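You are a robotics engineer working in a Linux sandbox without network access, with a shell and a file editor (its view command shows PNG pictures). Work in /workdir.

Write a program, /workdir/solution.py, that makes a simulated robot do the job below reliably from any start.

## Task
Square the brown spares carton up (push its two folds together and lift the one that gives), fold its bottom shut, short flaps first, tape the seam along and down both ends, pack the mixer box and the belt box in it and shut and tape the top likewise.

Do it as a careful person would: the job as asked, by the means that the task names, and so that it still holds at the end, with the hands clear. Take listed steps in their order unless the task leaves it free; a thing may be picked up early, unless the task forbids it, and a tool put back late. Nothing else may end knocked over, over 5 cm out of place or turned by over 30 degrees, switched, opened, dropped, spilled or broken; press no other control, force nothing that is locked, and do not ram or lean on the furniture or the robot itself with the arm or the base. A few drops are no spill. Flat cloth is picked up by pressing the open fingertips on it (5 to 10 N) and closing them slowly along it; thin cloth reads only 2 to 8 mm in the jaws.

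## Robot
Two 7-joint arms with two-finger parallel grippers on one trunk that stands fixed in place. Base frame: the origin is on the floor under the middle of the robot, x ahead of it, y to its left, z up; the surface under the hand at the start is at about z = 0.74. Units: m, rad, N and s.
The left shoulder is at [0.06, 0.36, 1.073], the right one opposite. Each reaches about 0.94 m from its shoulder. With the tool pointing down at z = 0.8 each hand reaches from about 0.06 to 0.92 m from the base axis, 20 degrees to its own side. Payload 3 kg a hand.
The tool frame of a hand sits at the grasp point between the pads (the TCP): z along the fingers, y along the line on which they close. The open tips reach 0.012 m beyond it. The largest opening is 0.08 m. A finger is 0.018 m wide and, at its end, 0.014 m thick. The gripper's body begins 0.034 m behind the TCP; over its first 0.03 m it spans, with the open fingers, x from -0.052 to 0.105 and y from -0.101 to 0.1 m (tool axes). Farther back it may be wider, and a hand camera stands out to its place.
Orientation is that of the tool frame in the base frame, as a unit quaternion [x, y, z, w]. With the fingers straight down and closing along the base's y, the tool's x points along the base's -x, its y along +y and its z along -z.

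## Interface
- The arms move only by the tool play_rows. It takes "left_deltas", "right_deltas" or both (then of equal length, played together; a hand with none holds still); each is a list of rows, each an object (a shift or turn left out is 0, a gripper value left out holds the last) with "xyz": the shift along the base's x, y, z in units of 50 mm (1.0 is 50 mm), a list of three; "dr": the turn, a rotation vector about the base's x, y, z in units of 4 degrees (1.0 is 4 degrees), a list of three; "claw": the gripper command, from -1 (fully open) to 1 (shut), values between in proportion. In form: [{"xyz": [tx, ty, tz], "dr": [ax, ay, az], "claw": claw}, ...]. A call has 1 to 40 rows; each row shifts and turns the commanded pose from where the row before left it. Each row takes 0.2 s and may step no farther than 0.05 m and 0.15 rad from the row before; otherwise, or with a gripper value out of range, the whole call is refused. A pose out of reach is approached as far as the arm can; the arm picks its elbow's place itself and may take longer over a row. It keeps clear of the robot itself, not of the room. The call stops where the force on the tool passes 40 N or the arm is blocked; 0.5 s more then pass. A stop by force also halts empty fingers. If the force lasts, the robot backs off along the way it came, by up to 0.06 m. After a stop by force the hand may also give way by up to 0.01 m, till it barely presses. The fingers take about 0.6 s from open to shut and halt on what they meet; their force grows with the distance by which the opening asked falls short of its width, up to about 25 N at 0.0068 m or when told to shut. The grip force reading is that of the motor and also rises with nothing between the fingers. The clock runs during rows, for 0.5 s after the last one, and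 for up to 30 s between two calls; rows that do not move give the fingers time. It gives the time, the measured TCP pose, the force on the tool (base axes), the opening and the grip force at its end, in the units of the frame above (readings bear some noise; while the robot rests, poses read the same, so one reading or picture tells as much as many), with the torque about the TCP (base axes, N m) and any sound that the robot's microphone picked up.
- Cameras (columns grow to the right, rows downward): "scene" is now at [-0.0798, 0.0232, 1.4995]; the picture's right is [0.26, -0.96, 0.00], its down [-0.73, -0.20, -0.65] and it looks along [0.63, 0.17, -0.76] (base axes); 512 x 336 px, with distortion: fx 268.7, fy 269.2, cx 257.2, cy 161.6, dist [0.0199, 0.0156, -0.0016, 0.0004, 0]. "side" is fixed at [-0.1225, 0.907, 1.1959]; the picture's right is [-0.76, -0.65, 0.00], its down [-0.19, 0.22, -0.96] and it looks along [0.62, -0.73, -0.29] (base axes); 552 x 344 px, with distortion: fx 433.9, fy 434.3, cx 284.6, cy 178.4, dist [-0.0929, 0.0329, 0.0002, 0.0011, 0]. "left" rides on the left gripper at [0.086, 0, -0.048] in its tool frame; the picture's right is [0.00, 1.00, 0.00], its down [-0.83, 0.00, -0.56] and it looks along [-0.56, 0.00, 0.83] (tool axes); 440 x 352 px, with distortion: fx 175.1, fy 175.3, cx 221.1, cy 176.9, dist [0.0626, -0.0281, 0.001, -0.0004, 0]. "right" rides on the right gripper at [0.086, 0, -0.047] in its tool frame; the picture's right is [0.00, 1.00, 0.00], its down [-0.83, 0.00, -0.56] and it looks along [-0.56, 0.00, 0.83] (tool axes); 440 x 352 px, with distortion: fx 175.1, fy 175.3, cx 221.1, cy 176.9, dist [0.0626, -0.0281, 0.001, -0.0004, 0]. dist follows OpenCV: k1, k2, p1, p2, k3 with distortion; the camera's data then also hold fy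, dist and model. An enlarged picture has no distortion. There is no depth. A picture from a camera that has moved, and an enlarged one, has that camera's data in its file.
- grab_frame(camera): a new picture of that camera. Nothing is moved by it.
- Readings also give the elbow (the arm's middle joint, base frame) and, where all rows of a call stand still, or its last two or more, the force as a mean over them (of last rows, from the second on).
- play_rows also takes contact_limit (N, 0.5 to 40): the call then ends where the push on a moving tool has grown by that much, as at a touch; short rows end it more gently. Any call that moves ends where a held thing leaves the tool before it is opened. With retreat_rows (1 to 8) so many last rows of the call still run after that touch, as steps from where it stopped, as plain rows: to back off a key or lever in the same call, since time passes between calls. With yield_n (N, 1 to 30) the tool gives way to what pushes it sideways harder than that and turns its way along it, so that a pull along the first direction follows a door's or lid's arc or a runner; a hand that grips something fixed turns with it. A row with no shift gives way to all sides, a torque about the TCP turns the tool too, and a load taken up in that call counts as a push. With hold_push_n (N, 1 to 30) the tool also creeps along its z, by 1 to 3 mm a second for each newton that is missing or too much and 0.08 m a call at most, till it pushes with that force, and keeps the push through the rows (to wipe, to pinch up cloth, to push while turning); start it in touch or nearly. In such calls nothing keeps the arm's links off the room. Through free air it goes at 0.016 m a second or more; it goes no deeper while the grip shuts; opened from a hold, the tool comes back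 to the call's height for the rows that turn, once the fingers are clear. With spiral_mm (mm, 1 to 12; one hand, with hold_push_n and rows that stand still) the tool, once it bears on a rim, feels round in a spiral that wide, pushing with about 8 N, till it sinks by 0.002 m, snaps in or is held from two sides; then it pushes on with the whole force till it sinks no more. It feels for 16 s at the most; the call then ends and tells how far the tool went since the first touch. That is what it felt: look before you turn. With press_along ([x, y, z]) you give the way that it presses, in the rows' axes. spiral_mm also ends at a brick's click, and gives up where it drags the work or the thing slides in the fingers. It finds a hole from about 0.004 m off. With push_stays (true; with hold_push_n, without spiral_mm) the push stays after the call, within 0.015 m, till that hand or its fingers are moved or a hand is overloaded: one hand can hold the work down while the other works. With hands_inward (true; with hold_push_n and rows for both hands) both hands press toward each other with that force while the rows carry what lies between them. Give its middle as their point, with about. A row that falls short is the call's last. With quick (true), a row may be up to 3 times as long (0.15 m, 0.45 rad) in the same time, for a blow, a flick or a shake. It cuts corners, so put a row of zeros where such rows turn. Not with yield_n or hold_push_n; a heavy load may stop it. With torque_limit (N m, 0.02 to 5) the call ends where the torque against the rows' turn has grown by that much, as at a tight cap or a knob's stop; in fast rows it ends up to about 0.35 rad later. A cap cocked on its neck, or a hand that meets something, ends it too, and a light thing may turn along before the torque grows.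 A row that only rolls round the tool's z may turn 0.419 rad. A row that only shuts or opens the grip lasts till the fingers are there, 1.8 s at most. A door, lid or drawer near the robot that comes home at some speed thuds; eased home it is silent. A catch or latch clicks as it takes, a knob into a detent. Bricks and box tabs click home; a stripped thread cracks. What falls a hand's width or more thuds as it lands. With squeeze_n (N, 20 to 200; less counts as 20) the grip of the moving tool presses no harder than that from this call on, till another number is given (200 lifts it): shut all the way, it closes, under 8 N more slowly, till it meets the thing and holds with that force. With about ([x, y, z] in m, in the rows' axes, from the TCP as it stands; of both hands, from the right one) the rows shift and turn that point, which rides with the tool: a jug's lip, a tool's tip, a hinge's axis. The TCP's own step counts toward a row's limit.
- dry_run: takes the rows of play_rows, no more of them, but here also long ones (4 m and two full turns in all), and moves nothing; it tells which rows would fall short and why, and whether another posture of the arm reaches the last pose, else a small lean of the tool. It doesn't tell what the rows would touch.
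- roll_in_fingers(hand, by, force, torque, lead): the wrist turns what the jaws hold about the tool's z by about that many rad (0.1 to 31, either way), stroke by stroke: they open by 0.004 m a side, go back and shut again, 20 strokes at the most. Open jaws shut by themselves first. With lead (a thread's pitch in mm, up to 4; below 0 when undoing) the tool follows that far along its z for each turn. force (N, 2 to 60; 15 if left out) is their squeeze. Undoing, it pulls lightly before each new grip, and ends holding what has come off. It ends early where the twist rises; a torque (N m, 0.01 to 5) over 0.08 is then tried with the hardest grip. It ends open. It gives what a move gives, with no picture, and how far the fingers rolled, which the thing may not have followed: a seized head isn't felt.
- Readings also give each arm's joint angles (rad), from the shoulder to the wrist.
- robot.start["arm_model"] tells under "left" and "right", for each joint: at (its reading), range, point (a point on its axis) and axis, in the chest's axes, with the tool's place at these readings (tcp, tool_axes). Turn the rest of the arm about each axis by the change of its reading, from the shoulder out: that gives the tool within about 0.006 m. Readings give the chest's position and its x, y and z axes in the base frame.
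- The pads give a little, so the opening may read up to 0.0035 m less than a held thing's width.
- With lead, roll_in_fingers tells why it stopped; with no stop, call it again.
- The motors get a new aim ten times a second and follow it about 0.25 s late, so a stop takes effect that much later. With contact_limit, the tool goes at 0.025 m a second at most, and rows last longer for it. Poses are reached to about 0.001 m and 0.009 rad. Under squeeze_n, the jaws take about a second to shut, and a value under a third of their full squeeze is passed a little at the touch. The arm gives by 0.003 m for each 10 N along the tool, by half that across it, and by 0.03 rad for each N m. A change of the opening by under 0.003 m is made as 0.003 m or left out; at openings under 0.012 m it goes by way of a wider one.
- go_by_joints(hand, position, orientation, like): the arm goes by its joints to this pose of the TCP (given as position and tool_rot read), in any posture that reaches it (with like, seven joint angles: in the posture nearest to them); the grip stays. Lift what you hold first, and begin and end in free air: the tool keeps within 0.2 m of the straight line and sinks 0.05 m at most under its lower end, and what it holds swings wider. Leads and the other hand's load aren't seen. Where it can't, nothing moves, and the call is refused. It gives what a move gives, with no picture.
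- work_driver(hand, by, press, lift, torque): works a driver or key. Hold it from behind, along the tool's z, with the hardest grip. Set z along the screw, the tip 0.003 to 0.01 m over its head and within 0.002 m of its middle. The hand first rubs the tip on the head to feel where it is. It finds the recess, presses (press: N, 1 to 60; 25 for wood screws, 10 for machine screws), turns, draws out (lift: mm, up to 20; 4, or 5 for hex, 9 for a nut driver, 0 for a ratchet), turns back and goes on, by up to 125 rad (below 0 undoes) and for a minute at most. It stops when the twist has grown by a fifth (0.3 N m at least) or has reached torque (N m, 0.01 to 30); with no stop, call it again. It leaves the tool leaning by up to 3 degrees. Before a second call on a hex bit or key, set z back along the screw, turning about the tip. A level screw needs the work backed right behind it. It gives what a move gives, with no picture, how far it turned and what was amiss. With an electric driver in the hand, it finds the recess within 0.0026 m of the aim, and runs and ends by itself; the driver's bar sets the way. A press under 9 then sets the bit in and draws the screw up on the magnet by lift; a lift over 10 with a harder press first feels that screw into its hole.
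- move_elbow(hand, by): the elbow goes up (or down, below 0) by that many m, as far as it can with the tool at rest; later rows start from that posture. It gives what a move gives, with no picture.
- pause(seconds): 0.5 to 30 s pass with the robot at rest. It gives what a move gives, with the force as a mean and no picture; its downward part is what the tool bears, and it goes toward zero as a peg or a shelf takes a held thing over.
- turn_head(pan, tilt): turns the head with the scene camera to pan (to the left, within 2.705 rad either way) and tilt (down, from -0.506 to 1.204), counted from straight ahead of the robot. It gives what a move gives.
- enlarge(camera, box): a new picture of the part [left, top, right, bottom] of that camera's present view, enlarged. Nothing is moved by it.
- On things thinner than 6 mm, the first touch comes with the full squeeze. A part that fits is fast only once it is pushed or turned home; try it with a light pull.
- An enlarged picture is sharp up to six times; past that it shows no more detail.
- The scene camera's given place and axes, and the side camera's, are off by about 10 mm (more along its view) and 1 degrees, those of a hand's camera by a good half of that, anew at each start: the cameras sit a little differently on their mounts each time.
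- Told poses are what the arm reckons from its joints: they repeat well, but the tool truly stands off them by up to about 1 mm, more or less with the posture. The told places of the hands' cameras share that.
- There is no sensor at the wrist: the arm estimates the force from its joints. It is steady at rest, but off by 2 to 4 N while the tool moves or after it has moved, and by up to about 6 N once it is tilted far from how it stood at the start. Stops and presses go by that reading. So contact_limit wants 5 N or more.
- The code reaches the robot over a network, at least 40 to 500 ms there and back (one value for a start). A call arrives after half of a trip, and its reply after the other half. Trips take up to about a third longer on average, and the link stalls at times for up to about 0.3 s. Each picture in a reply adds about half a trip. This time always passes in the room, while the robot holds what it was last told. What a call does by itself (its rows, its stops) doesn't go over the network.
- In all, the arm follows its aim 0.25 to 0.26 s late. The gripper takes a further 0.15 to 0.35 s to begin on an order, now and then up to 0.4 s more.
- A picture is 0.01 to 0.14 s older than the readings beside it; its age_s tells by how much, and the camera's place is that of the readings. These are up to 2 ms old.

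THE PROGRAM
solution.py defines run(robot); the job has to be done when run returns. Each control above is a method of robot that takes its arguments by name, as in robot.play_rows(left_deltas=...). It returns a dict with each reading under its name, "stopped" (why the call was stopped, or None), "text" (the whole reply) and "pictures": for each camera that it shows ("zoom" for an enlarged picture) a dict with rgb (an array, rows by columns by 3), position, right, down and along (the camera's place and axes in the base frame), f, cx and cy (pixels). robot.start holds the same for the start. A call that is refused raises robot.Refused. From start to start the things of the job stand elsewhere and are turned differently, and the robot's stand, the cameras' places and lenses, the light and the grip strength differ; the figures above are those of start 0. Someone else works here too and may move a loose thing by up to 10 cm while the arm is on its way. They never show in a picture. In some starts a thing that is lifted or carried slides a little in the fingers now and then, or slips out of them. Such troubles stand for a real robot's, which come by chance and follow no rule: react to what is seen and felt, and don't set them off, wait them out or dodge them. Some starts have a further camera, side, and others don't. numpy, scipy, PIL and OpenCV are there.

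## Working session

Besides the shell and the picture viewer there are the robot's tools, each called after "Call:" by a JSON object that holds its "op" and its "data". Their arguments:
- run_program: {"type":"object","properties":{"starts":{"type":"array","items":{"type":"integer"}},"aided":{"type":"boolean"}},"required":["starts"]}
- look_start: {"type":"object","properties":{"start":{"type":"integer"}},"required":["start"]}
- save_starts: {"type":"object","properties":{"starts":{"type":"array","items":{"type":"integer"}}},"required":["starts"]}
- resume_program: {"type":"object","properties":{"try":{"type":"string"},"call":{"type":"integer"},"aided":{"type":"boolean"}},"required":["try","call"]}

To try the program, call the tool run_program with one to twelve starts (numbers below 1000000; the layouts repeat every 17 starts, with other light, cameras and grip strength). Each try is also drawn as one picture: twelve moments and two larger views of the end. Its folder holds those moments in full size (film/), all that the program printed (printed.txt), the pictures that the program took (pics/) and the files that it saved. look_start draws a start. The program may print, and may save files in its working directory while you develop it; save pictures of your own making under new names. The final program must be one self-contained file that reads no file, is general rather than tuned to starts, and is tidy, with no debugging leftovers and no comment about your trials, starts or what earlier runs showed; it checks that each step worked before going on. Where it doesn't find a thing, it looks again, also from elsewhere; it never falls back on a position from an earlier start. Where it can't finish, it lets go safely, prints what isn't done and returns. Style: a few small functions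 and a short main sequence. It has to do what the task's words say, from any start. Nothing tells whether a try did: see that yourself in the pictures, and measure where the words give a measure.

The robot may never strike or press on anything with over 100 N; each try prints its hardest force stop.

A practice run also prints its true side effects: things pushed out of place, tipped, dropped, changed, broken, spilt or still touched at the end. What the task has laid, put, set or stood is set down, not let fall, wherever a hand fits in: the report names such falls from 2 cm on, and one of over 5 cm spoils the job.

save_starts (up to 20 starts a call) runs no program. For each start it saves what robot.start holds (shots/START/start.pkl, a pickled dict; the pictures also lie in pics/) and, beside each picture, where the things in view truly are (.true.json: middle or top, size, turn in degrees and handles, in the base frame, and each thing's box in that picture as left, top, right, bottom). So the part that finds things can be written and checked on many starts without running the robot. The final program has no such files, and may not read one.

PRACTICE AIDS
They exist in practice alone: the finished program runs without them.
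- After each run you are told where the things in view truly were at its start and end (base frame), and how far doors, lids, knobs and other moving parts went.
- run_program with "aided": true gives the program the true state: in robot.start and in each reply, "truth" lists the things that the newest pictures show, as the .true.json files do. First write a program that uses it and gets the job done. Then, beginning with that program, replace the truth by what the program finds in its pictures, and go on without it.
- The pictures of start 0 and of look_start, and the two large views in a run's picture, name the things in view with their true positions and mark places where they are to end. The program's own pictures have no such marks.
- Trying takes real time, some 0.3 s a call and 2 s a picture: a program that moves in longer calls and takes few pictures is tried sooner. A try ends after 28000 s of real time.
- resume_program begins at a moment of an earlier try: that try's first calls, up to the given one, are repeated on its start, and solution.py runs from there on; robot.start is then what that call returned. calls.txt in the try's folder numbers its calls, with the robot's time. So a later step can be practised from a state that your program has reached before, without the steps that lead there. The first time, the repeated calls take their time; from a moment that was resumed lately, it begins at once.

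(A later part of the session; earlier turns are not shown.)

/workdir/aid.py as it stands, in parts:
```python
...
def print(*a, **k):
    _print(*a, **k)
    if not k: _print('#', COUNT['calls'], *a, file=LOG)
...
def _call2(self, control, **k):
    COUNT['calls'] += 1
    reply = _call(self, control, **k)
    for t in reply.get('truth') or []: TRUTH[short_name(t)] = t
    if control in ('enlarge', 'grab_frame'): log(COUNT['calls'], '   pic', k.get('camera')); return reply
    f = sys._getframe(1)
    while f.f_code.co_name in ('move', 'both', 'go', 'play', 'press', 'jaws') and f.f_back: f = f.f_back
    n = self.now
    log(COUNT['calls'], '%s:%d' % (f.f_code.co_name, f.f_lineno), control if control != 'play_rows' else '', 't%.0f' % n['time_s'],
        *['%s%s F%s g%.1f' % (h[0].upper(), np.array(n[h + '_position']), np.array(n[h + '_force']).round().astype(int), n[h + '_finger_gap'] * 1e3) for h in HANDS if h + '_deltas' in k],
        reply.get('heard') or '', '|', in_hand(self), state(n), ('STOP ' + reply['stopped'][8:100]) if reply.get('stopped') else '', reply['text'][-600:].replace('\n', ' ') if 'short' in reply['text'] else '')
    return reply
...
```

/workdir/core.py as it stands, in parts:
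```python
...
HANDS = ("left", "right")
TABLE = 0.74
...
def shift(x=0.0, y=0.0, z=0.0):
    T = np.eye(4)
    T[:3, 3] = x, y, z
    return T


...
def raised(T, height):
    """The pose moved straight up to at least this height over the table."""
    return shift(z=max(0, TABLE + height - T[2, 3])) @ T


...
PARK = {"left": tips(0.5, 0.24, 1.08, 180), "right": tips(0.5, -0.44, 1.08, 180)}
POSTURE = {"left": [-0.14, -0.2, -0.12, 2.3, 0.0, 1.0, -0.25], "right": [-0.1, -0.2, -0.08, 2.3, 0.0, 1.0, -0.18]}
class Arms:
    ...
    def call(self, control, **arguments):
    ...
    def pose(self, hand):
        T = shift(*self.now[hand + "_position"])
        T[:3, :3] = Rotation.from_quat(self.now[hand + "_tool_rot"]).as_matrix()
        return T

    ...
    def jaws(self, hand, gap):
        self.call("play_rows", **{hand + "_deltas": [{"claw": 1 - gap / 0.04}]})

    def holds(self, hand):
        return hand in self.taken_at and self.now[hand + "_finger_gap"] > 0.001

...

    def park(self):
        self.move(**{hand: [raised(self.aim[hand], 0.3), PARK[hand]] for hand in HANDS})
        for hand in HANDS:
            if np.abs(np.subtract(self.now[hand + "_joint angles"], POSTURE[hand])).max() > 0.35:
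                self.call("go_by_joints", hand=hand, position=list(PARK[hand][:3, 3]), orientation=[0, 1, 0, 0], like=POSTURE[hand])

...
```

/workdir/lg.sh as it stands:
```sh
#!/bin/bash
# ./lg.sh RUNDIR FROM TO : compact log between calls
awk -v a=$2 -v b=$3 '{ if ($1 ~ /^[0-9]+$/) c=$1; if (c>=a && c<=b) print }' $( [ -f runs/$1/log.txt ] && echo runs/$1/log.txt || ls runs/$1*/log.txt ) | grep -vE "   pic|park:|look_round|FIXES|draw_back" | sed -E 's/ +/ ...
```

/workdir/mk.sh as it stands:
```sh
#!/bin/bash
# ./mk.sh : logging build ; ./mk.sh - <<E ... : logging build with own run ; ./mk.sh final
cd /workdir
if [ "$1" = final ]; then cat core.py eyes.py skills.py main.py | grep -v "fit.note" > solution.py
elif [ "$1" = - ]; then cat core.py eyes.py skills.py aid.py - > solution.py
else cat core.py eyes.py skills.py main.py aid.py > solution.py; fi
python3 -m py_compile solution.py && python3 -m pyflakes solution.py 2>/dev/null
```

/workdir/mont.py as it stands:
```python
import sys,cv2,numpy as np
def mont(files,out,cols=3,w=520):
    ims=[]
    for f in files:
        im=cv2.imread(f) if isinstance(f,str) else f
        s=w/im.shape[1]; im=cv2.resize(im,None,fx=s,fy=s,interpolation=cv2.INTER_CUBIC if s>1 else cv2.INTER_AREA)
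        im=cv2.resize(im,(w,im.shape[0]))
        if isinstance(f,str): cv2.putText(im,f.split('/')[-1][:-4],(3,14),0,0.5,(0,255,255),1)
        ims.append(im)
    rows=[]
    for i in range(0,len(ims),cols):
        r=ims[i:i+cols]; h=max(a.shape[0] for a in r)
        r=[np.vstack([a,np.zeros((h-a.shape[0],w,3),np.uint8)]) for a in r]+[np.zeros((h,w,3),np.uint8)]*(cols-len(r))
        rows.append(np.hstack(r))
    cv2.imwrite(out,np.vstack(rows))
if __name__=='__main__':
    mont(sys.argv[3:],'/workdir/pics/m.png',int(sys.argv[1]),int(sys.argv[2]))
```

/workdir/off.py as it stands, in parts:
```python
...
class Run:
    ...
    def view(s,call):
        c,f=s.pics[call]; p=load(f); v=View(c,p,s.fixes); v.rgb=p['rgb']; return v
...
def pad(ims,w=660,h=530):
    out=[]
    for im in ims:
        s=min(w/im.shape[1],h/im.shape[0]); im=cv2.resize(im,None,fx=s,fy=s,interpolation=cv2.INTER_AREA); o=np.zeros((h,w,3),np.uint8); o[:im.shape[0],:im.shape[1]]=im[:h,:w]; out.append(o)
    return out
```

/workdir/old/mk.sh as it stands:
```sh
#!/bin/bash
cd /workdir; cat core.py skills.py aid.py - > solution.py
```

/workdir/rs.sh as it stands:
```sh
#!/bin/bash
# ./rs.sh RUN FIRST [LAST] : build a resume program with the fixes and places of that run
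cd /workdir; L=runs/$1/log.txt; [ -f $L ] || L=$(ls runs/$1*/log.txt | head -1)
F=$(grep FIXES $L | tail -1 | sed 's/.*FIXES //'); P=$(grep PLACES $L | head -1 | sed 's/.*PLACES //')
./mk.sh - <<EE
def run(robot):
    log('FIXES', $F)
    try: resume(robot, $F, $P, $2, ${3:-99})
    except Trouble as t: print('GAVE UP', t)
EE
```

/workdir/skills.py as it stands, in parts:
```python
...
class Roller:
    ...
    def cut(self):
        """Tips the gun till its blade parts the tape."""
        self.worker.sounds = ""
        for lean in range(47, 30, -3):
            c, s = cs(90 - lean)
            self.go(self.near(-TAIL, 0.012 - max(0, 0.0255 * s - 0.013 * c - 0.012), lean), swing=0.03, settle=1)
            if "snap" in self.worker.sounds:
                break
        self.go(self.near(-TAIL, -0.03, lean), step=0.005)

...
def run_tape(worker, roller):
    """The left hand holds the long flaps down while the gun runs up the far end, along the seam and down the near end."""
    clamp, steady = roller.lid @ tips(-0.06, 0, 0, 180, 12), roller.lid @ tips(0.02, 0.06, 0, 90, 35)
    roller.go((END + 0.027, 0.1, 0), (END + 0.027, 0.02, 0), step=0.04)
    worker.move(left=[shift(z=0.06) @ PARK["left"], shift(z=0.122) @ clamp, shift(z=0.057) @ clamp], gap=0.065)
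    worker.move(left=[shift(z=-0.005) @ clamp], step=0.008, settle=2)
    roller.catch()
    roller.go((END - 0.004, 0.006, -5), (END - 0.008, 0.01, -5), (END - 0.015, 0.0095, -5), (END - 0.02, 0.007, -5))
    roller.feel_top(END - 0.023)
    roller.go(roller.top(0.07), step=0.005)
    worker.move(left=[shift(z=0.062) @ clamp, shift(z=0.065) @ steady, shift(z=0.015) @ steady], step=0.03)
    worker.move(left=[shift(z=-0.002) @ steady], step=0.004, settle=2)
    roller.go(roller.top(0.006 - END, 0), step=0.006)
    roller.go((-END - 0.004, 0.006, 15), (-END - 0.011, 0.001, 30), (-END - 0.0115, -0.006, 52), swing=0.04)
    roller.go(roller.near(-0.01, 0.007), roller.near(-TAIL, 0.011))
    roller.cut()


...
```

```bash
cd /workdir; ./lg.sh 062 0 400 190 | sed -E 's/(Bb|fbf|lbf|rbf)=(89|90) //g'
```

```text
3 look:423 turn_head t315 | Bb=53 fbf=53 lw=89 [.529, -.135, .866] y-10 t90 
 fit carton slr OK [.541 -.061] -9.7 [0 88 88 54 54] (497, .91, .008, 48157, .52) err(-.7 -1.5 .3)
===== turn the carton for taping after call 11 PLACES {'carton': [.555, -.0589, -10.0]}
12 shunt:656 t331 L[.56 .053 1.041] F[0 1 0] g79.9 R[.521 -.175 1.042] F[0 0 0] g79.9 | Bb=53 fbf=53 lw=89 [.529, -.135, .866] y-10 t90 
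 fit carton s OK [.541 -.061] -9.9 [0 88 88 53 52] (303, .99, .003, 29791, .69) err(-.3 -1.8 .1)
14 shunt:658 t333 L[.559 .053 .902] F[0 1 0] g79.9 R[.521 -.175 .902] F[1 0 0] g79.9 | Bb=53 fbf=53 lw=89 [.529, -.135, .866] y-10 t90 
15 shunt:659 t335 L[.556 .03 .901] F[0 3 0] g79.9 R[.525 -.152 .902] F[0 0 0] g79.9 | Bb=53 fbf=53 lw=89 [.529, -.136, .866] y-10 t90 
16 shunt:660 t340 L[.509 .028 .902] F[0 0 -1] g79.9 R[.572 -.145 .902] F[1 -2 1] g79.9 | Bb=53 fbf=53 lw=87 [.568, -.131, .866] y19 t90 
17 shunt:661 t341 L[.503 .045 .901] F[1 1 -1] g79.9 R[.579 -.162 .902] F[1 -1 1] g79.9 | Bb=53 fbf=53 lw=87 [.568, -.131, .866] y19 t90 
18 shunt:662 t342 L[.501 .05 1.022] F[-1 3 0] g79.9 R[.58 -.167 1.022] F[0 0 1] g79.9 | Bb=53 fbf=53 lw=87 [.568, -.131, .866] y19 t90 
 fit carton slr OK [.544 -.057] 18.6 [3 88 88 56 52] (472, .83, .009, 47606, .45) err(-.9 .6 -.4)
 fit carton slr OK [.544 -.057] 18.7 [3 88 88 53 48] (436, .82, .012, 47262, .41) err(-1.0 .8 -.3)
===== tape the bottom after call 27 PLACES {'carton': [.555, -.0589, -10.0]}
 fit tape gun s OK [.442 -.318] 10.7 [] (254, .95, .003, 14334, .56) err(-1.5 .4 .7)
30 pick:509 t365 R[.496 -.307 .841] F[1 1 1] g79.9 | Bb=53 fbf=53 lw=87 [.568, -.131, .866] y19 t90 
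 fit tape gun r OK [.443 -.318] 10.5 [] (252, .92, .018, 10956, .64) err(-.5 .3 .5)
32 pick:511 t369 R[.498 -.307 .768] F[1 0 0] g79.9 | Bb=53 fbf=53 lw=87 [.568, -.131, .866] y19 t90 
33 grip:154 t371 R[.498 -.307 .768] F[1 0 0] g21.8 | GUN h[55 0 -1] sag-.1 tw-.2 Bb=53 fbf=53 lw=87 [.568, -.131, .866] y19 t90 
 handle slope -1.9 grip 28
35 tape_seam:840 t376 R[.497 -.307 1.104] F[2 1 -3] g21.8 | GUN h[55 -1 -5] sag4.6 tw.5 Bb=53 fbf=53 lw=87 [.568, -.131, .866] y19 t90 
36 tape_seam:841 t382 R[.625 -.029 1.2 ] F[-1 1 -4] g21.8 | GUN h[55 0 -5] sag4.6 tw.2 Bb=53 fbf=53 lw=87 [.568, -.131, .866] y19 t90 
 handle slope 3.3 grip 28
 fit carton s OK [.545 -.058] 18.9 [2 88 88 52 52] (294, .93, .008, 32884, .57) err(-.5 -.4 -.1)
39 run_tape:821 t385 R[.71 -0. 1.121] F[-1 0 -4] g21.8 | GUN h[56 1 -5] sag4.7 tw-.4 Bb=53 fbf=53 lw=87 [.568, -.131, .866] y19 t90 
40 run_tape:822 t388 L[.486 -.077 .988] F[2 2 1] g64.9 | GUN h[56 0 -5] sag4.9 tw-.4 Bb=53 fbf=53 lw=87 [.568, -.131, .866] y19 t90 
41 run_tape:823 t391 L[.486 -.078 .932] F[2 2 11] g63.9 | GUN h[56 0 -5] sag4.7 tw.1 lw=87 [.568, -.13, .866] y19 t90 
42 catch:784 t392 R[.717 .001 1.052] F[-1 0 -4] g21.8 | GUN h[56 0 -5] sag4.9 tw-.0 lw=87 [.568, -.13, .866] y19 t90 
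43 catch:786 t396 R[.695 -.007 1.062] F[4 1 -6] g22.4 rip, rip | GUN h[55 -1 -5] sag4.7 tw1.5 lw=87 [.567, -.131, .867] y19 t90 
44 catch:788 t398 R[.691 -.008 1.097] F[4 2 -5] g22.8 rip | GUN h[55 -3 -5] sag4.8 tw2.9 lw=87 [.567, -.131, .867] y19 t90 
45 run_tape:825 t401 R[.681 -.011 1.106] F[1 0 4] g21.8 rip | GUN h[55 0 -5] sag5.1 tw.1 lw=87 [.568, -.13, .866] y19 t90 
46 feel_top:795 t403 R[.678 -.011 1.106] F[1 0 8] g21.8 | GUN h[55 0 -5] sag4.5 tw-.0 lw=87 [.568, -.13, .866] y19 t90 
47 run_tape:827 t404 R[.659 -.018 1.106] F[1 2 6] g21.8 rip | GUN h[55 0 -5] sag4.5 tw-.0 lw=87 [.568, -.13, .866] y19 t90 
48 run_tape:828 t408 L[.542 .013 .944] F[1 4 0] g64.9 | GUN h[55 0 -5] sag4.4 tw.1 lw=87 [.568, -.13, .866] y19 t90 
49 run_tape:829 t411 L[.543 .012 .933] F[-2 4 17] g64.9 | GUN h[55 0 -5] sag5.2 tw.2 ftf=1 lw=87 [.568, -.131, .866] y19 t90 
50 run_tape:830 t418 R[.478 -.081 1.11 ] F[1 1 8] g21.8 rip, rip, rip, rip, rip | GUN h[55 0 -5] sag4.5 tw-.5 ftf=1 lw=87 [.568, -.131, .866] y19 t90 
51 run_tape:831 t427 R[.37 -.117 1.093] F[0 1 -3] g22.1 | GUN h[55 0 -5] sag5.1 tw-.2 ftf=1 lw=87 [.568, -.131, .866] y19 t90 
52 run_tape:831 t432 R[.315 -.136 1.053] F[-2 0 -4] g22.1 rip | GUN h[54 1 -5] sag4.7 tw-1.0 ftf=1 lw=87 [.568, -.131, .866] y19 t90 
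53 run_tape:832 t436 R[.326 -.132 1.012] F[-6 0 -3] g23.5 rip, rip | GUN h[53 5 -4] sag4.3 tw-5.3 ftf=1 lw=87 [.568, -.131, .866] y19 t90 
54 cut:807 t438 R[.338 -.128 1.022] F[-6 -2 -3] g23.5 snap | GUN h[54 5 -4] sag3.9 tw-5.4 ftf=1 lw=87 [.568, -.131, .866] y19 t90 
55 cut:810 t441 R[.299 -.141 1.022] F[0 1 -4] g23.5 | GUN h[53 4 -5] sag4.2 tw-4.5 ftf=1 lw=87 [.568, -.131, .866] y19 t90 
56 leave:815 t445 R[.533 -.063 1.2 ] F[-1 0 -4] g21.8 | GUN h[53 0 -5] sag4.3 tw.1 lw=87 [.568, -.131, .866] y19 t90 
57 tape_seam:848 t448 L[.501 .24 1.092] F[1 3 0] g64.9 | GUN h[53 0 -5] sag4.5 tw.3 lw=87 [.568, -.13, .866] y19 t90 
58 put_back:169 t454 R[.501 -.308 .799] F[1 1 -1] g22.1 | GUN h[52 0 -9] sag8.9 tw.2 lw=87 [.568, -.13, .866] y19 t90 
59 set_down:161 t457 R[.501 -.308 .768] F[0 0 0] g21.8 | GUN h[53 0 -1] sag.4 tw-.2 lw=87 [.568, -.13, .866] y19 t90 STOP in row 1 (right hand): the force on the t
60 set_down:164 t458 R[.501 -.307 .768] F[1 0 1] g74.8 | lw=87 [.568, -.13, .866] y19 t90 
 fit carton slr OK [.544 -.057] 19.1 [3 90 90 85 86] (513, .86, .007, 49469, .54) err(-1.0 .1 .1)
 fit carton slr OK [.545 -.057] 19.3 [3 88 88 84 85] (498, .84, .008, 49228, .52) err(-1.0 .1 .3)
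 mark ['scene', 'left', 'right'] tape 1.0
 mark ['scene'] tape 1.0
 mark ['left'] tape 1.0
```

```bash
cd /workdir; cat > t.py <<'E'
from off import *
R=Run('062',fixes={c:[0]*6 for c in ('scene','left','right')})
cs_=[c for c in R.pics if c>60]
print([(c,R.pics[c][0]) for c in cs_])
ims=pad([R.view(c).rgb[...,::-1] for c in cs_[1:4]],560,450)
cv2.imwrite('pics/m.png',np.hstack(ims))
E
python3 t.py
```

```text
[(63, 'scene'), (64, 'scene'), (66, 'left'), (67, 'right')]
```

View /workdir/pics/m.png

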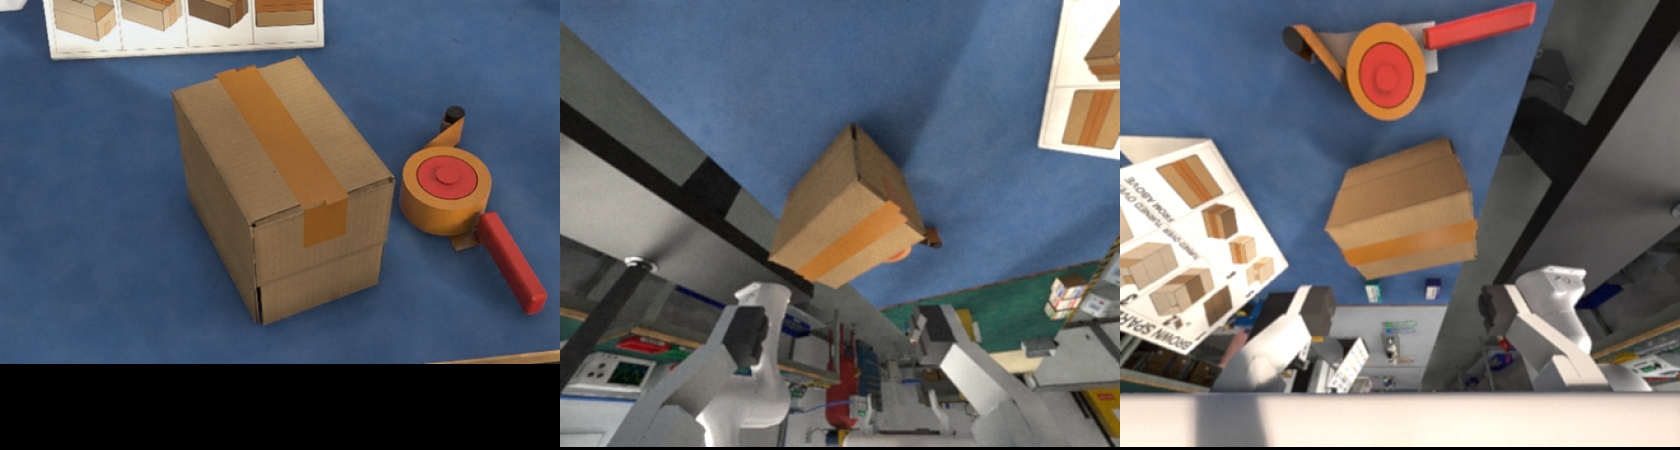

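```bash
cd /workdir; sed -i 's/roller.go(roller.near(-0.01, 0.007), roller.near(-TAIL, 0.011))/roller.go(roller.near(-0.008, 0.005), roller.near(0.004 - TAIL, 0.008))/; s/self.near(-TAIL, 0.012 - max/self.near(0.004 - TAIL, 0.0085 - max/; s/self.go(self.near(-TAIL, -0.03, lean), step=0.005)/self.go(self.near(0.004 - TAIL, -0.03, lean), step=0.005)/' skills.py; ./rs.sh 050_start17 6 14
```

```text
(no output)
```

Call:
{"op": "resume_program", "data": {"try": "062_start17", "call": 69, "aided": true}}

```text
start 17: the program ran to its end; ended at 165 s after 25 calls; force stops 0; side effects: none; picture: runs/063_start17/film.png
truly, at the start (base frame, m): brown spares carton middle [0.586, -0.001, 0.742], turned -15.0 degrees; mixer box middle [0.657, 0.243, 0.759], turned -178.0 degrees; brown spares carton inside top [0.575, -0.044, 0.818], turned -15.0 degrees; belt box middle [0.441, 0.292, 0.757], turned 155.0 degrees; red tape gun middle [0.54, -0.276, 0.769], turned 8.0 degrees; brown spares carton left bottom flap middle [0.531, -0.074, 0.748], turned to 0.0 degrees (shut 90.0, open 0.0); brown spares carton front bottom flap middle [0.564, -0.087, 0.742], turned to 0.0 degrees (shut 90.0, open 0.0); brown spares carton left wall middle [0.553, 0.008, 0.748], turned to 2.0 degrees (shut 90.0, open 0.0); brown spares carton back bottom flap middle [0.708, -0.126, 0.751], turned to 0.0 degrees (shut 90.0, open 0.0); brown spares carton back wall middle [0.731, -0.04, 0.751], turned to 178.0 degrees (shut 90.0, open 0.0); brown spares carton left top flap middle [0.574, 0.09, 0.748], turned to 0.0 degrees (shut 90.0, open 0.0); brown spares carton front top flap middle [0.609, 0.085, 0.742], turned to 0.0 degrees (shut 90.0, open 0.0); brown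 spares carton back top flap middle [0.754, 0.046, 0.751], turned to 0.0 degrees (shut 90.0, open 0.0)
truly, at the end (base frame, m): brown spares carton middle [0.552, 0.095, 0.742], turned -88.0 degrees; mixer box middle [0.659, 0.397, 0.759], turned 90.0 degrees; brown spares carton inside top [0.507, 0.094, 0.818], turned -88.0 degrees; belt box middle [0.44, 0.397, 0.757], turned 90.0 degrees; brown spares carton left bottom flap middle [0.466, 0.128, 0.748], turned to 0.0 degrees (shut 90.0, open 0.0); brown spares carton left wall middle [0.551, 0.13, 0.748], turned to 2.0 degrees (shut 90.0, open 0.0); red tape gun middle [0.533, -0.284, 0.769], turned 10.0 degrees; brown spares carton front bottom flap middle [0.463, 0.093, 0.742], turned to 0.1 degrees (shut 90.0, open 0.0); brown spares carton left top flap middle [0.636, 0.133, 0.748], turned to 0.0 degrees (shut 90.0, open 0.0); brown spares carton front top flap middle [0.641, 0.098, 0.742], turned to 0.1 degrees (shut 90.0, open 0.0)
truly, parts that move: brown spares carton left bottom flap turns from 90 (shut) to 0 (open) degrees: 0 at the start, 0 to 0 on the way, 0 at the end; brown spares carton front bottom flap turns from 90 (shut) to 0 (open) degrees: 0 at the start, 0 to 0.1 on the way, 0.1 at the end; brown spares carton left wall turns from 90 (shut) to 0 (open) degrees: 2 at the start, 2 to 2 on the way, 2 at the end; brown spares carton back bottom flap turns from 90 (shut) to 0 (open) degrees: 0 at the start, 0 to 0 on the way, -0 at the end; brown spares carton back wall turns from 90 (shut) to 0 (open) degrees: 178 at the start, 178 to 178 on the way, 178 at the end; brown spares carton left top flap turns from 90 (shut) to 0 (open) degrees: 0 at the start, 0 to 0 on the way, 0 at the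 end; brown spares carton front top flap turns from 90 (shut) to 0 (open) degrees: 0 at the start, 0 to 0.1 on the way, 0.1 at the end; brown spares carton back top flap turns from 90 (shut) to 0 (open) degrees: 0 at the start, 0 to 0 on the way, 0 at the end
GAVE UP the carton is not as it should be
```

```bash
cd /workdir; ./lg.sh 063 0 400 190 | sed -E 's/(Bb|fbf|lbf|rbf)=(89|90) //g; s/ lw=87//; s/ g[0-9.]+ R/ R/'
```

```text
3 look:423 turn_head t129 | lw=2 [.552, .095, .742] y-88 t0 
 fit carton slr NO [.475 -.008] -65.8 [0 90 90 91 90] (39, .2, .237, 23625, .04) err(25.4 -80.0 22.2)
 fit carton slr NO [.566 .131] 5.2 [0 90 90 90 92] (62, .42, .385, -915, .07) err(-110.4 14.9 -86.8)
 fit carton slr NO [.517 -.036] 103.7 [1 90 90 90 90] (49, .27, .245, 24933, .05) err(54.9 -39.6 11.7)
# 25 GAVE UP the carton is not as it should be
```

```bash
cd /workdir; tail -2 runs/062_start17/calls.txt | cut -c1-150
```

```text
201 476.9 s play_rows
202 477.9 s go_by_joints
```

Call:
{"op": "resume_program", "data": {"try": "062_start17", "call": 202, "aided": true}}

```text
start 17: the program ran to its end; ended at 587 s after 65 calls; force stops 1, the hardest at 45 N; side effects: none; picture: runs/064_start17/film.png
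truly, at the start (base frame, m): brown spares carton middle [0.586, -0.001, 0.742], turned -15.0 degrees; mixer box middle [0.657, 0.243, 0.759], turned -178.0 degrees; brown spares carton inside top [0.575, -0.044, 0.818], turned -15.0 degrees; belt box middle [0.441, 0.292, 0.757], turned 155.0 degrees; red tape gun middle [0.54, -0.276, 0.769], turned 8.0 degrees; brown spares carton left bottom flap middle [0.531, -0.074, 0.748], turned to 0.0 degrees (shut 90.0, open 0.0); brown spares carton front bottom flap middle [0.564, -0.087, 0.742], turned to 0.0 degrees (shut 90.0, open 0.0); brown spares carton left wall middle [0.553, 0.008, 0.748], turned to 2.0 degrees (shut 90.0, open 0.0); brown spares carton back bottom flap middle [0.708, -0.126, 0.751], turned to 0.0 degrees (shut 90.0, open 0.0); brown spares carton back wall middle [0.731, -0.04, 0.751], turned to 178.0 degrees (shut 90.0, open 0.0); brown spares carton left top flap middle [0.574, 0.09, 0.748], turned to 0.0 degrees (shut 90.0, open 0.0); brown spares carton front top flap middle [0.609, 0.085, 0.742], turned to 0.0 degrees (shut 90.0, open 0.0); brown spares carton back top flap middle [0.754, 0.046, 0.751], turned to 0.0 degrees (shut 90.0, open 0.0)
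truly, at the end (base frame, m): brown spares carton middle [0.423, -0.005, 0.853], turned 65.0 degrees; mixer box middle [0.659, 0.397, 0.759], turned 90.0 degrees; brown spares carton inside top [0.496, 0.046, 0.854], turned 65.0 degrees; belt box middle [0.44, 0.397, 0.757], turned 90.0 degrees; brown spares carton left wall middle [0.455, 0.064, 0.965], turned to 89.6 degrees (shut 90.0, open 0.0); brown spares carton left bottom flap middle [0.498, 0.044, 0.927], turned to 89.0 degrees (shut 90.0, open 0.0); brown spares carton left top flap middle [0.379, 0.1, 0.96], turned to 7.6 degrees (shut 90.0, open 0.0); brown spares carton back wall middle [0.488, 0.134, 0.854], turned to 90.4 degrees (shut 90.0, open 0.0); brown spares carton back bottom flap middle [0.542, 0.075, 0.853], turned to 52.1 degrees (shut 90.0, open 0.0); brown spares carton front bottom flap middle [0.503, -0.009, 0.854], turned to 52.1 degrees (shut 90.0, open 0.0); brown spares carton back top flap middle [0.408, 0.172, 0.854], turned to 0.2 degrees (shut 90.0, open 0.0); brown spares carton front top flap middle [0.343, 0.034, 0.853], turned to 1.0 degrees (shut 90.0, open 0.0); brown spares carton right bottom flap middle [0.499, 0.045, 0.78], turned to 88.3 degrees (shut 90.0, open 0.0); brown spares carton right wall middle [0.456, 0.066, 0.742], turned to 89.6 degrees (shut 90.0, open 0.0); brown spares carton right top flap middle [0.379, 0.102, 0.742], turned to 1.0 degrees (shut 90.0, open 0.0)
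truly, parts that move: brown spares carton left bottom flap turns from 90 (shut) to 0 (open) degrees: 0 at the start, 0 to 90.2 on the way, 89 at the end; brown spares carton front bottom flap turns from 90 (shut) to 0 (open) degrees: 0 at the start, 0 to 90.3 on the way, 52.1 at the end; brown spares carton left wall turns from 90 (shut) to 0 (open) degrees: 2 at the start, 2 to 92.4 on the way, 89.6 at the end; brown spares carton back bottom flap turns from 90 (shut) to 0 (open) degrees: 0 at the start, 0 to 90.3 on the way, 52.1 at the end; brown spares carton back wall turns from 90 (shut) to 0 (open) degrees: 178 at the start, 87.6 to 178 on the way, 90.4 at the end; brown spares carton left top flap turns from 90 (shut) to 0 (open) degrees: 0 at the start, 0 to 12.4 on the way, 7.6 at the end; brown spares carton front top flap turns from 90 (shut) to 0 (open) degrees: 0 at the start, 0 to 1.2 on the way, 1 at the end; brown spares carton back top flap turns from 90 (shut) to 0 (open) degrees: 0 at the start, 0 to 1 on the way, 0.2 at the end
Trouble: stopped in row 18 (left hand): the force on the tool passed its limit at 45 N (the readings are from after the stop); the commanded pose is now the measured one
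While drawing back: a pose was out of reach
Trouble: a pose was out of reach
While drawing back: a pose was out of reach
While drawing back: a pose was out of reach
Trouble: a pose was out of reach
While drawing back: a pose was out of reach
While drawing back: a pose was out of reach
Trouble: a pose was out of reach
While drawing back: a pose was out of reach
While drawing back: a pose was out of reach
GAVE UP a pose was out of reach
```

```bash
cd /workdir; ./lg.sh 064 0 400 190 | sed -E 's/(Bb|fbf|lbf|rbf)=(89|90) //g; s/ lw=87//; s/ g[0-9.]+ R/ R/'
```

```text
3 look:423 turn_head t482 | Bb=53 fbf=53 lw=92 [.58, -.126, .866] y19 t90 
 fit carton slr OK [.552 -.055] 19.3 [-2 90 90 87 89] (476, .85, .007, 51210, .49) err(-.0 -.3 .3)
===== lay it on its end after call 11 PLACES {'carton': [.555, -.0589, -10.0]}
12 lay_on_end:638 t498 L[.462 .051 .885] F[-2 1 5] R[.548 -.195 .885] F[-2 0 0] g39.8 | Bb=53 fbf=53 lw=92 [.58, -.126, .866] y19 t90 
 fit carton s OK [.551 -.055] 18.9 [-2 90 90 90 90] (268, .9, .007, 33028, .57) err(-.5 -.8 -.1)
14 lay_on_end:640 t500 L[.469 .03 .885] F[-2 1 3] R[.54 -.174 .885] F[-1 0 0] g39.8 | Bb=53 fbf=53 lw=92 [.58, -.126, .866] y19 t90 
15 lay_on_end:641 t502 L[.475 .014 .885] F[-4 8 5] R[.535 -.158 .885] F[2 -8 1] g39.8 | Bb=53 fbf=53 lw=92 [.581, -.127, .866] y19 t90 
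16 lay_on_end:642 t509 L[.576 .049 .911] F[-3 11 2] R[.636 -.123 .913] F[1 -7 0] g39.8 | Bb=52 fbf=52 lbf=88 lw=91 rbf=88 [.611, -.116, .859] y-174 t90 
17 lay_on_end:643 t510 L[.576 .049 .903] F[-3 10 2] R[.636 -.123 .906] F[0 -8 6] g39.8 | Bb=52 fbf=52 lbf=88 lw=90 rbf=88 [.611, -.116, .854] y176 t90 
18 lay_on_end:644 t512 L[.569 .067 .903] F[0 -1 3] R[.641 -.142 .903] F[-2 0 0] g39.8 | Bb=52 fbf=52 lbf=88 lw=89 rbf=88 [.609, -.116, .853] y109 t90 
19 lay_on_end:645 t513 L[.556 .105 1.023] F[0 1 3] R[.654 -.179 1.023] F[0 0 0] g39.8 | Bb=52 fbf=52 lbf=88 lw=89 rbf=88 [.609, -.116, .853] y109 t90 
 fit carton slr OK [.549 -.057] -70.9 [1] (378, .81, .009, 50678, .39) 
 fit carton slr NO [.574 -.054] 15.6 [-2 90 90 90 90] (236, .67, .081, 43843, .25) err(7.0 -12.6 86.6)
===== stand it upright after call 28 PLACES {'carton': [.555, -.0589, -10.0]}
29 swing_up:612 t537 L[.436 -.08 .964] F[2 4 7] g50.0 | Bb=52 fbf=52 lbf=88 lw=89 rbf=88 [.609, -.116, .853] y109 t90 
 fit carton s OK [.541 -.056] -72.5 [1] (143, .97, .001, 7056, .31) 
31 swing_up:614 t538 L[.48 -.081 .964] F[1 2 7] g50.0 | Bb=52 fbf=52 lbf=88 lw=89 rbf=88 [.609, -.116, .853] y109 t90 
32 grip:154 t540 L[.481 -.081 .965] F[1 2 9] g3.1 | Bb=52 fbf=52 lbf=88 lw=89 rbf=88 [.609, -.116, .853] y108 t90 
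33 swing_up:621 t545 L[.663 -.06 .995] F[3 2 -2] g3.1 | Bb=52 fbf=55 lbf=87 ltf=1 lw=89 rbf=87 [.585, -.115, .854] y174 t83 STOP in row 18 (left hand): the force on the tool passed its limit
# 33 Trouble: stopped in row 18 (left hand): the force on the tool passed its limit at 45 N (the readings are from after the stop); the commanded pose is now the measured one
36 put_back:169 t552 L[.479 -.081 .994] F[0 3 5] g3.1 | Bb=52 fbf=52 lbf=88 ltf=12 rbf=88 [.584, -.11, .874] y-165 t88 
37 set_down:161 t554 L[.478 -.081 .974] F[0 3 8] g3.1 | Bb=53 fbf=52 lbf=88 ltf=7 lw=89 rbf=88 [.596, -.107, .858] y-161 t89 STOP in row 1 (left hand): the force on the tool changed by as mu
38 set_down:164 t556 L[.48 -.081 .973] F[3 3 6] g75.1 | Bb=52 fbf=52 lbf=88 ltf=8 lw=88 rbf=88 [.593, -.109, .857] y-170 t89 
# 41 While drawing back: a pose was out of reach
# 44 Trouble: a pose was out of reach
# 46 While drawing back: a pose was out of reach
# 49 While drawing back: a pose was out of reach
# 52 Trouble: a pose was out of reach
# 54 While drawing back: a pose was out of reach
# 57 While drawing back: a pose was out of reach
# 60 Trouble: a pose was out of reach
# 62 While drawing back: a pose was out of reach
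# 65 While drawing back: a pose was out of reach
# 65 GAVE UP a pose was out of reach
```

```bash
cd /workdir; awk '$1>=39 && $1<=47' runs/064*/log.txt | sed -E 's/ +/ /g' | cut -c1-900
```

```text
39 draw_back:185 t557 L[ 0.479 -0.081 0.973] F[3 3 6] g75.1 | Bb=52 fbf=52 lbf=88 ltf=8 lw=88 rbf=88 [0.593, -0.109, 0.857] y-170 t89 
40 draw_back:186 t559 L[ 0.429 -0.08 1.039] F[1 2 7] g75.1 | Bb=52 fbf=52 lbf=88 ltf=7 lw=88 rbf=88 [0.541, -0.129, 0.862] y175 t83 
41 park:173 t561 L[ 0.447 -0.003 1.051] F[1 1 4] g75.1 R[ 0.5 -0.441 1.127] F[0 2 2] g74.8 | Bb=52 fbf=52 lbf=88 ltf=6 lw=88 rbf=88 [0.509, -0.104, 0.871] y161 t85 ition: [0.5, -0.4406, 1.1274] right_tool_rot: [0.002, 1.0, -0.001, 0.0] right_force: [0.0, 1.5, 1.7] right_wrist_torque: [-0.18, 0.12, 0.23] right_finger_gap: 0.0748 right_finger_force: 0.0 right_joint angles: [0.07, -0.351, -0.225, 2.286, -0.084, 1.199, -0.108] right_elbow: [0.0281, -0.381, 1.3969] left joints allow a turn about the tool's z of: [0.873, -4.712] right joints allow a turn about the tool's z of: [2.269, -4.363] chest position: [0.0, 0.0002, 1.0731] chest axes: [[1.0, 0.0, 0.0], [0.0, 1.0, 0.0], [0.0, 0.0, 1.0]] head pan, tilt: [-0.101, 0.852] stops so far: 1, the hardest at 45 N
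42 pic scene
43 pic scene
44 look_round:433 t565 L[0.509 0.054 1.075] F[2 3 0] g75.1 R[ 0.496 -0.321 1.114] F[2 1 1] g74.8 | Bb=52 fbf=52 lbf=89 ltf=7 lw=89 rbf=88 [0.423, -0.005, 0.853] y65 t90 [0.4963, -0.3209, 1.1139] right_tool_rot: [-0.409, 0.91, 0.043, 0.042] right_force: [1.9, 1.4, 1.0] right_wrist_torque: [-0.06, 0.23, 0.0] right_finger_gap: 0.0748 right_finger_force: 0.0 right_joint angles: [0.304, -0.401, -0.23, 2.381, 0.021, 1.101, -0.766] right_elbow: [0.018, -0.393, 1.395] left joints allow a turn about the tool's z of: [0.0, -5.76] right joints allow a turn about the tool's z of: [2.967, -3.665] chest position: [0.0, 0.0002, 1.0731] chest axes: [[1.0, 0.0001, 0.0], [-0.0001, 1.0, 0.0], [0.0, 0.0, 1.0]] head pan, tilt: [-0.101, 0.852] stops so far: 1, the hardest at 45 N
45 draw_back:185 t566 L[0.508 0.054 1.075] F[2 3 1] g75.1 | Bb=52 fbf=52 lbf=89 ltf=7 lw=89 rbf=88 [0.423, -0.005, 0.853] y65 t90 
46 draw_back:186 t567 L[0.502 0.056 1.081] F[2 3 3] g75.1 | Bb=52 fbf=52 lbf=89 ltf=7 lw=89 rbf=88 [0.423, -0.005, 0.853] y65 t90 ulder); short by 0.008 m and 0.0 rad) right_position: [0.4968, -0.3204, 1.1138] right_tool_rot: [-0.409, 0.911, 0.042, 0.041] right_force: [0.5, 0.0, -0.5] right_wrist_torque: [0.0, 0.06, 0.01] right_finger_gap: 0.0748 right_finger_force: 0.0 right_joint angles: [0.304, -0.401, -0.23, 2.381, 0.021, 1.1, -0.763] right_elbow: [0.0188, -0.393, 1.3951] left joints allow a turn about the tool's z of: [0.0, -5.76] chest position: [-0.0001, 0.0002, 1.0731] chest axes: [[1.0, 0.0, 0.0001], [0.0, 1.0, -0.0001], [-0.0001, 0.0001, 1.0]] head pan, tilt: [-0.101, 0.852] stops so far: 1, the hardest at 45 N
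47 draw_back:185 t568 R[ 0.497 -0.32 1.114] F[0 0 0] g74.8 | Bb=52 fbf=52 lbf=89 ltf=7 lw=89 rbf=88 [0.423, -0.005, 0.853] y65 t90 
```

```bash
cd /workdir; python3 - <<'E'
c=open('core.py').read()
a=c.index('    def park(self):')
c=c[:a]+'''    def attempt(self, action, *arguments, **options):
        """Does what can be done of an action that nothing depends on."""
        try:
            action(*arguments, **options)
        except Trouble as trouble:
            print("Cut short:", trouble)

    def park(self):
        self.attempt(self.move, **{hand: [raised(self.aim[hand], 0.32), PARK[hand]] for hand in HANDS})
        for hand in HANDS:
            if np.abs(np.subtract(self.now[hand + "_joint angles"], POSTURE[hand])).max() > 0.35:
                self.call("go_by_joints", hand=hand, position=list(PARK[hand][:3, 3]), orientation=[0, 1, 0, 0], like=POSTURE[hand])
                self.aim[hand] = PARK[hand]

    def let_go(self):
        """After trouble: returns what is held to where it was, and draws the hands back."""
        for hand in sorted(HANDS, key=self.holds):
            self.aim[hand] = self.pose(hand)
            if self.holds(hand):
                self.attempt(self.put_back, hand, self.taken_at[hand])
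            self.taken_at.pop(hand, None)
            self.jaws(hand, 0.075)
            self.attempt(self.move, step=0.02, **{hand: [self.aim[hand] @ shift(z=-0.08 * (self.aim[hand][2, 3] < TABLE + 0.29))]})
            self.attempt(self.move, **{hand: [raised(self.aim[hand], 0.32)]})
        self.attempt(self.park)
'''
open('core.py','w').write(c)
E
sed -i "s/'move', 'both', 'go', 'play', 'press', 'jaws')/'move', 'both', 'go', 'play', 'press', 'jaws', 'attempt')/; s/reply\['text'\]\[-600:\].replace('\\\\n', ' ') if 'short' in reply\['text'\] else ''/' '.join(l for l in reply['text'].split('\\\\n') if 'short' in l)[-260:]/" aid.py; grep -n "short' in" aid.py | cut -c1-50,200-420; ./rs.sh 050_start1 6 14
```

```text
35:        reply.get('heard') or '', '|', in_hand(-260:])
```

Call:
{"op": "resume_program", "data": {"try": "050_start1", "call": 163, "aided": true}}

```text
start 1: the program ran to its end; ended at 699 s after 133 calls; force stops 0; side effects: none; picture: runs/065_start1/film.png
truly, at the start (base frame, m): brown spares carton middle [0.585, -0.035, 0.742], turned -90.0 degrees; mixer box middle [0.559, 0.243, 0.759], turned 63.0 degrees; brown spares carton inside top [0.54, -0.035, 0.818], turned -90.0 degrees; belt box middle [0.736, 0.246, 0.757], turned 80.0 degrees; brown spares carton back wall middle [0.585, -0.185, 0.751], turned to 178.0 degrees (shut 90.0, open 0.0); brown spares carton back top flap middle [0.674, -0.185, 0.751], turned to 0.0 degrees (shut 90.0, open 0.0); brown spares carton right wall middle [0.585, -0.22, 0.744], turned to 2.0 degrees (shut 90.0, open 0.0); brown spares carton right top flap middle [0.67, -0.22, 0.744], turned to -0.0 degrees (shut 90.0, open 0.0); brown spares carton back bottom flap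 middle [0.496, -0.185, 0.751], turned to 0.0 degrees (shut 90.0, open 0.0); brown spares carton front top flap middle [0.674, -0.035, 0.742], turned to 0.0 degrees (shut 90.0, open 0.0); brown spares carton left wall middle [0.585, 0.0, 0.748], turned to 2.0 degrees (shut 90.0, open 0.0); brown spares carton right bottom flap middle [0.5, -0.22, 0.744], turned to -0.0 degrees (shut 90.0, open 0.0); brown spares carton left top flap middle [0.67, 0.0, 0.748], turned to 0.0 degrees (shut 90.0, open 0.0); brown spares carton front bottom flap middle [0.496, -0.035, 0.742], turned to 0.0 degrees (shut 90.0, open 0.0); brown spares carton left bottom flap middle [0.5, 0.0, 0.748], turned to 0.0 degrees (shut 90.0, open 0.0); red tape gun middle [0.619, -0.436, 0.769], turned 10.0 degrees
truly, at the end (base frame, m): brown spares carton middle [0.541, -0.185, 0.792], turned 168.0 degrees; mixer box middle [0.555, -0.108, 0.763], turned 79.0 degrees; brown spares carton inside top [0.557, -0.11, 0.748], turned 168.0 degrees; belt box middle [0.736, 0.246, 0.757], turned 80.0 degrees; brown spares carton front top flap middle [0.534, -0.218, 0.862], turned to -60.9 degrees (shut 90.0, open 0.0); brown spares carton back top flap middle [0.573, -0.001, 0.862], turned to -60.0 degrees (shut 90.0, open 0.0); red tape gun middle [0.621, -0.437, 0.769], turned 11.0 degrees; brown spares carton right top flap middle [0.444, -0.087, 0.877], turned to 0.0 degrees (shut 90.0, open 0.0); brown spares carton left top flap middle [0.663, -0.132, 0.877], turned to -0.0 degrees (shut 90.0, open 0.0); brown spares carton back wall middle [0.566, -0.034, 0.792], turned to 92.5 degrees (shut 90.0, open 0.0); brown spares carton right wall middle [0.444, -0.087, 0.792], turned to 87.5 degrees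 (shut 90.0, open 0.0)
truly, parts that move: brown spares carton back wall turns from 90 (shut) to 0 (open) degrees: 178 at the start, 92.5 to 178 on the way, 92.5 at the end; brown spares carton back top flap turns from 90 (shut) to 0 (open) degrees: 0 at the start, -105 to 0.8 on the way, -60 at the end; brown spares carton right wall turns from 90 (shut) to 0 (open) degrees: 2 at the start, 2 to 87.5 on the way, 87.5 at the end; brown spares carton right top flap turns from 90 (shut) to 0 (open) degrees: -0 at the start, -0 to -0 on the way, 0 at the end; brown spares carton back bottom flap turns from 90 (shut) to 0 (open) degrees: 0 at the start, 0 to 90.3 on the way, 90 at the end; brown spares carton front top flap turns from 90 (shut) to 0 (open) degrees: 0 at the start, -106.6 to 1.1 on the way, -60.9 at the end; brown spares carton left wall turns from 90 (shut) to 0 (open) degrees: 2 at the start, 2 to 87.5 on the way, 87.5 at the end; brown spares carton right bottom flap turns from 90 (shut) to 0 (open) degrees: -0 at the start, -0 to 90.1 on the way, 89.8 at the end
solution.py:399: RuntimeWarning: Mean of empty slice.
  fit.note = (int(close.sum()), round(float(close.mean()), 2), round(float(hollow), 3), int(cover), round(float(4 * close.sum() / (border + 1)), 2)); fit.last = pose, thing.usual + thing.tolerance * p[3:3 + count] / 3
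  ret = ret.dtype.type(ret / rcount)
Trouble: the mixer box is not to be seen
Trouble: the mixer box is not to be seen
Trouble: the mixer box is not to be seen
GAVE UP it keeps failing
```

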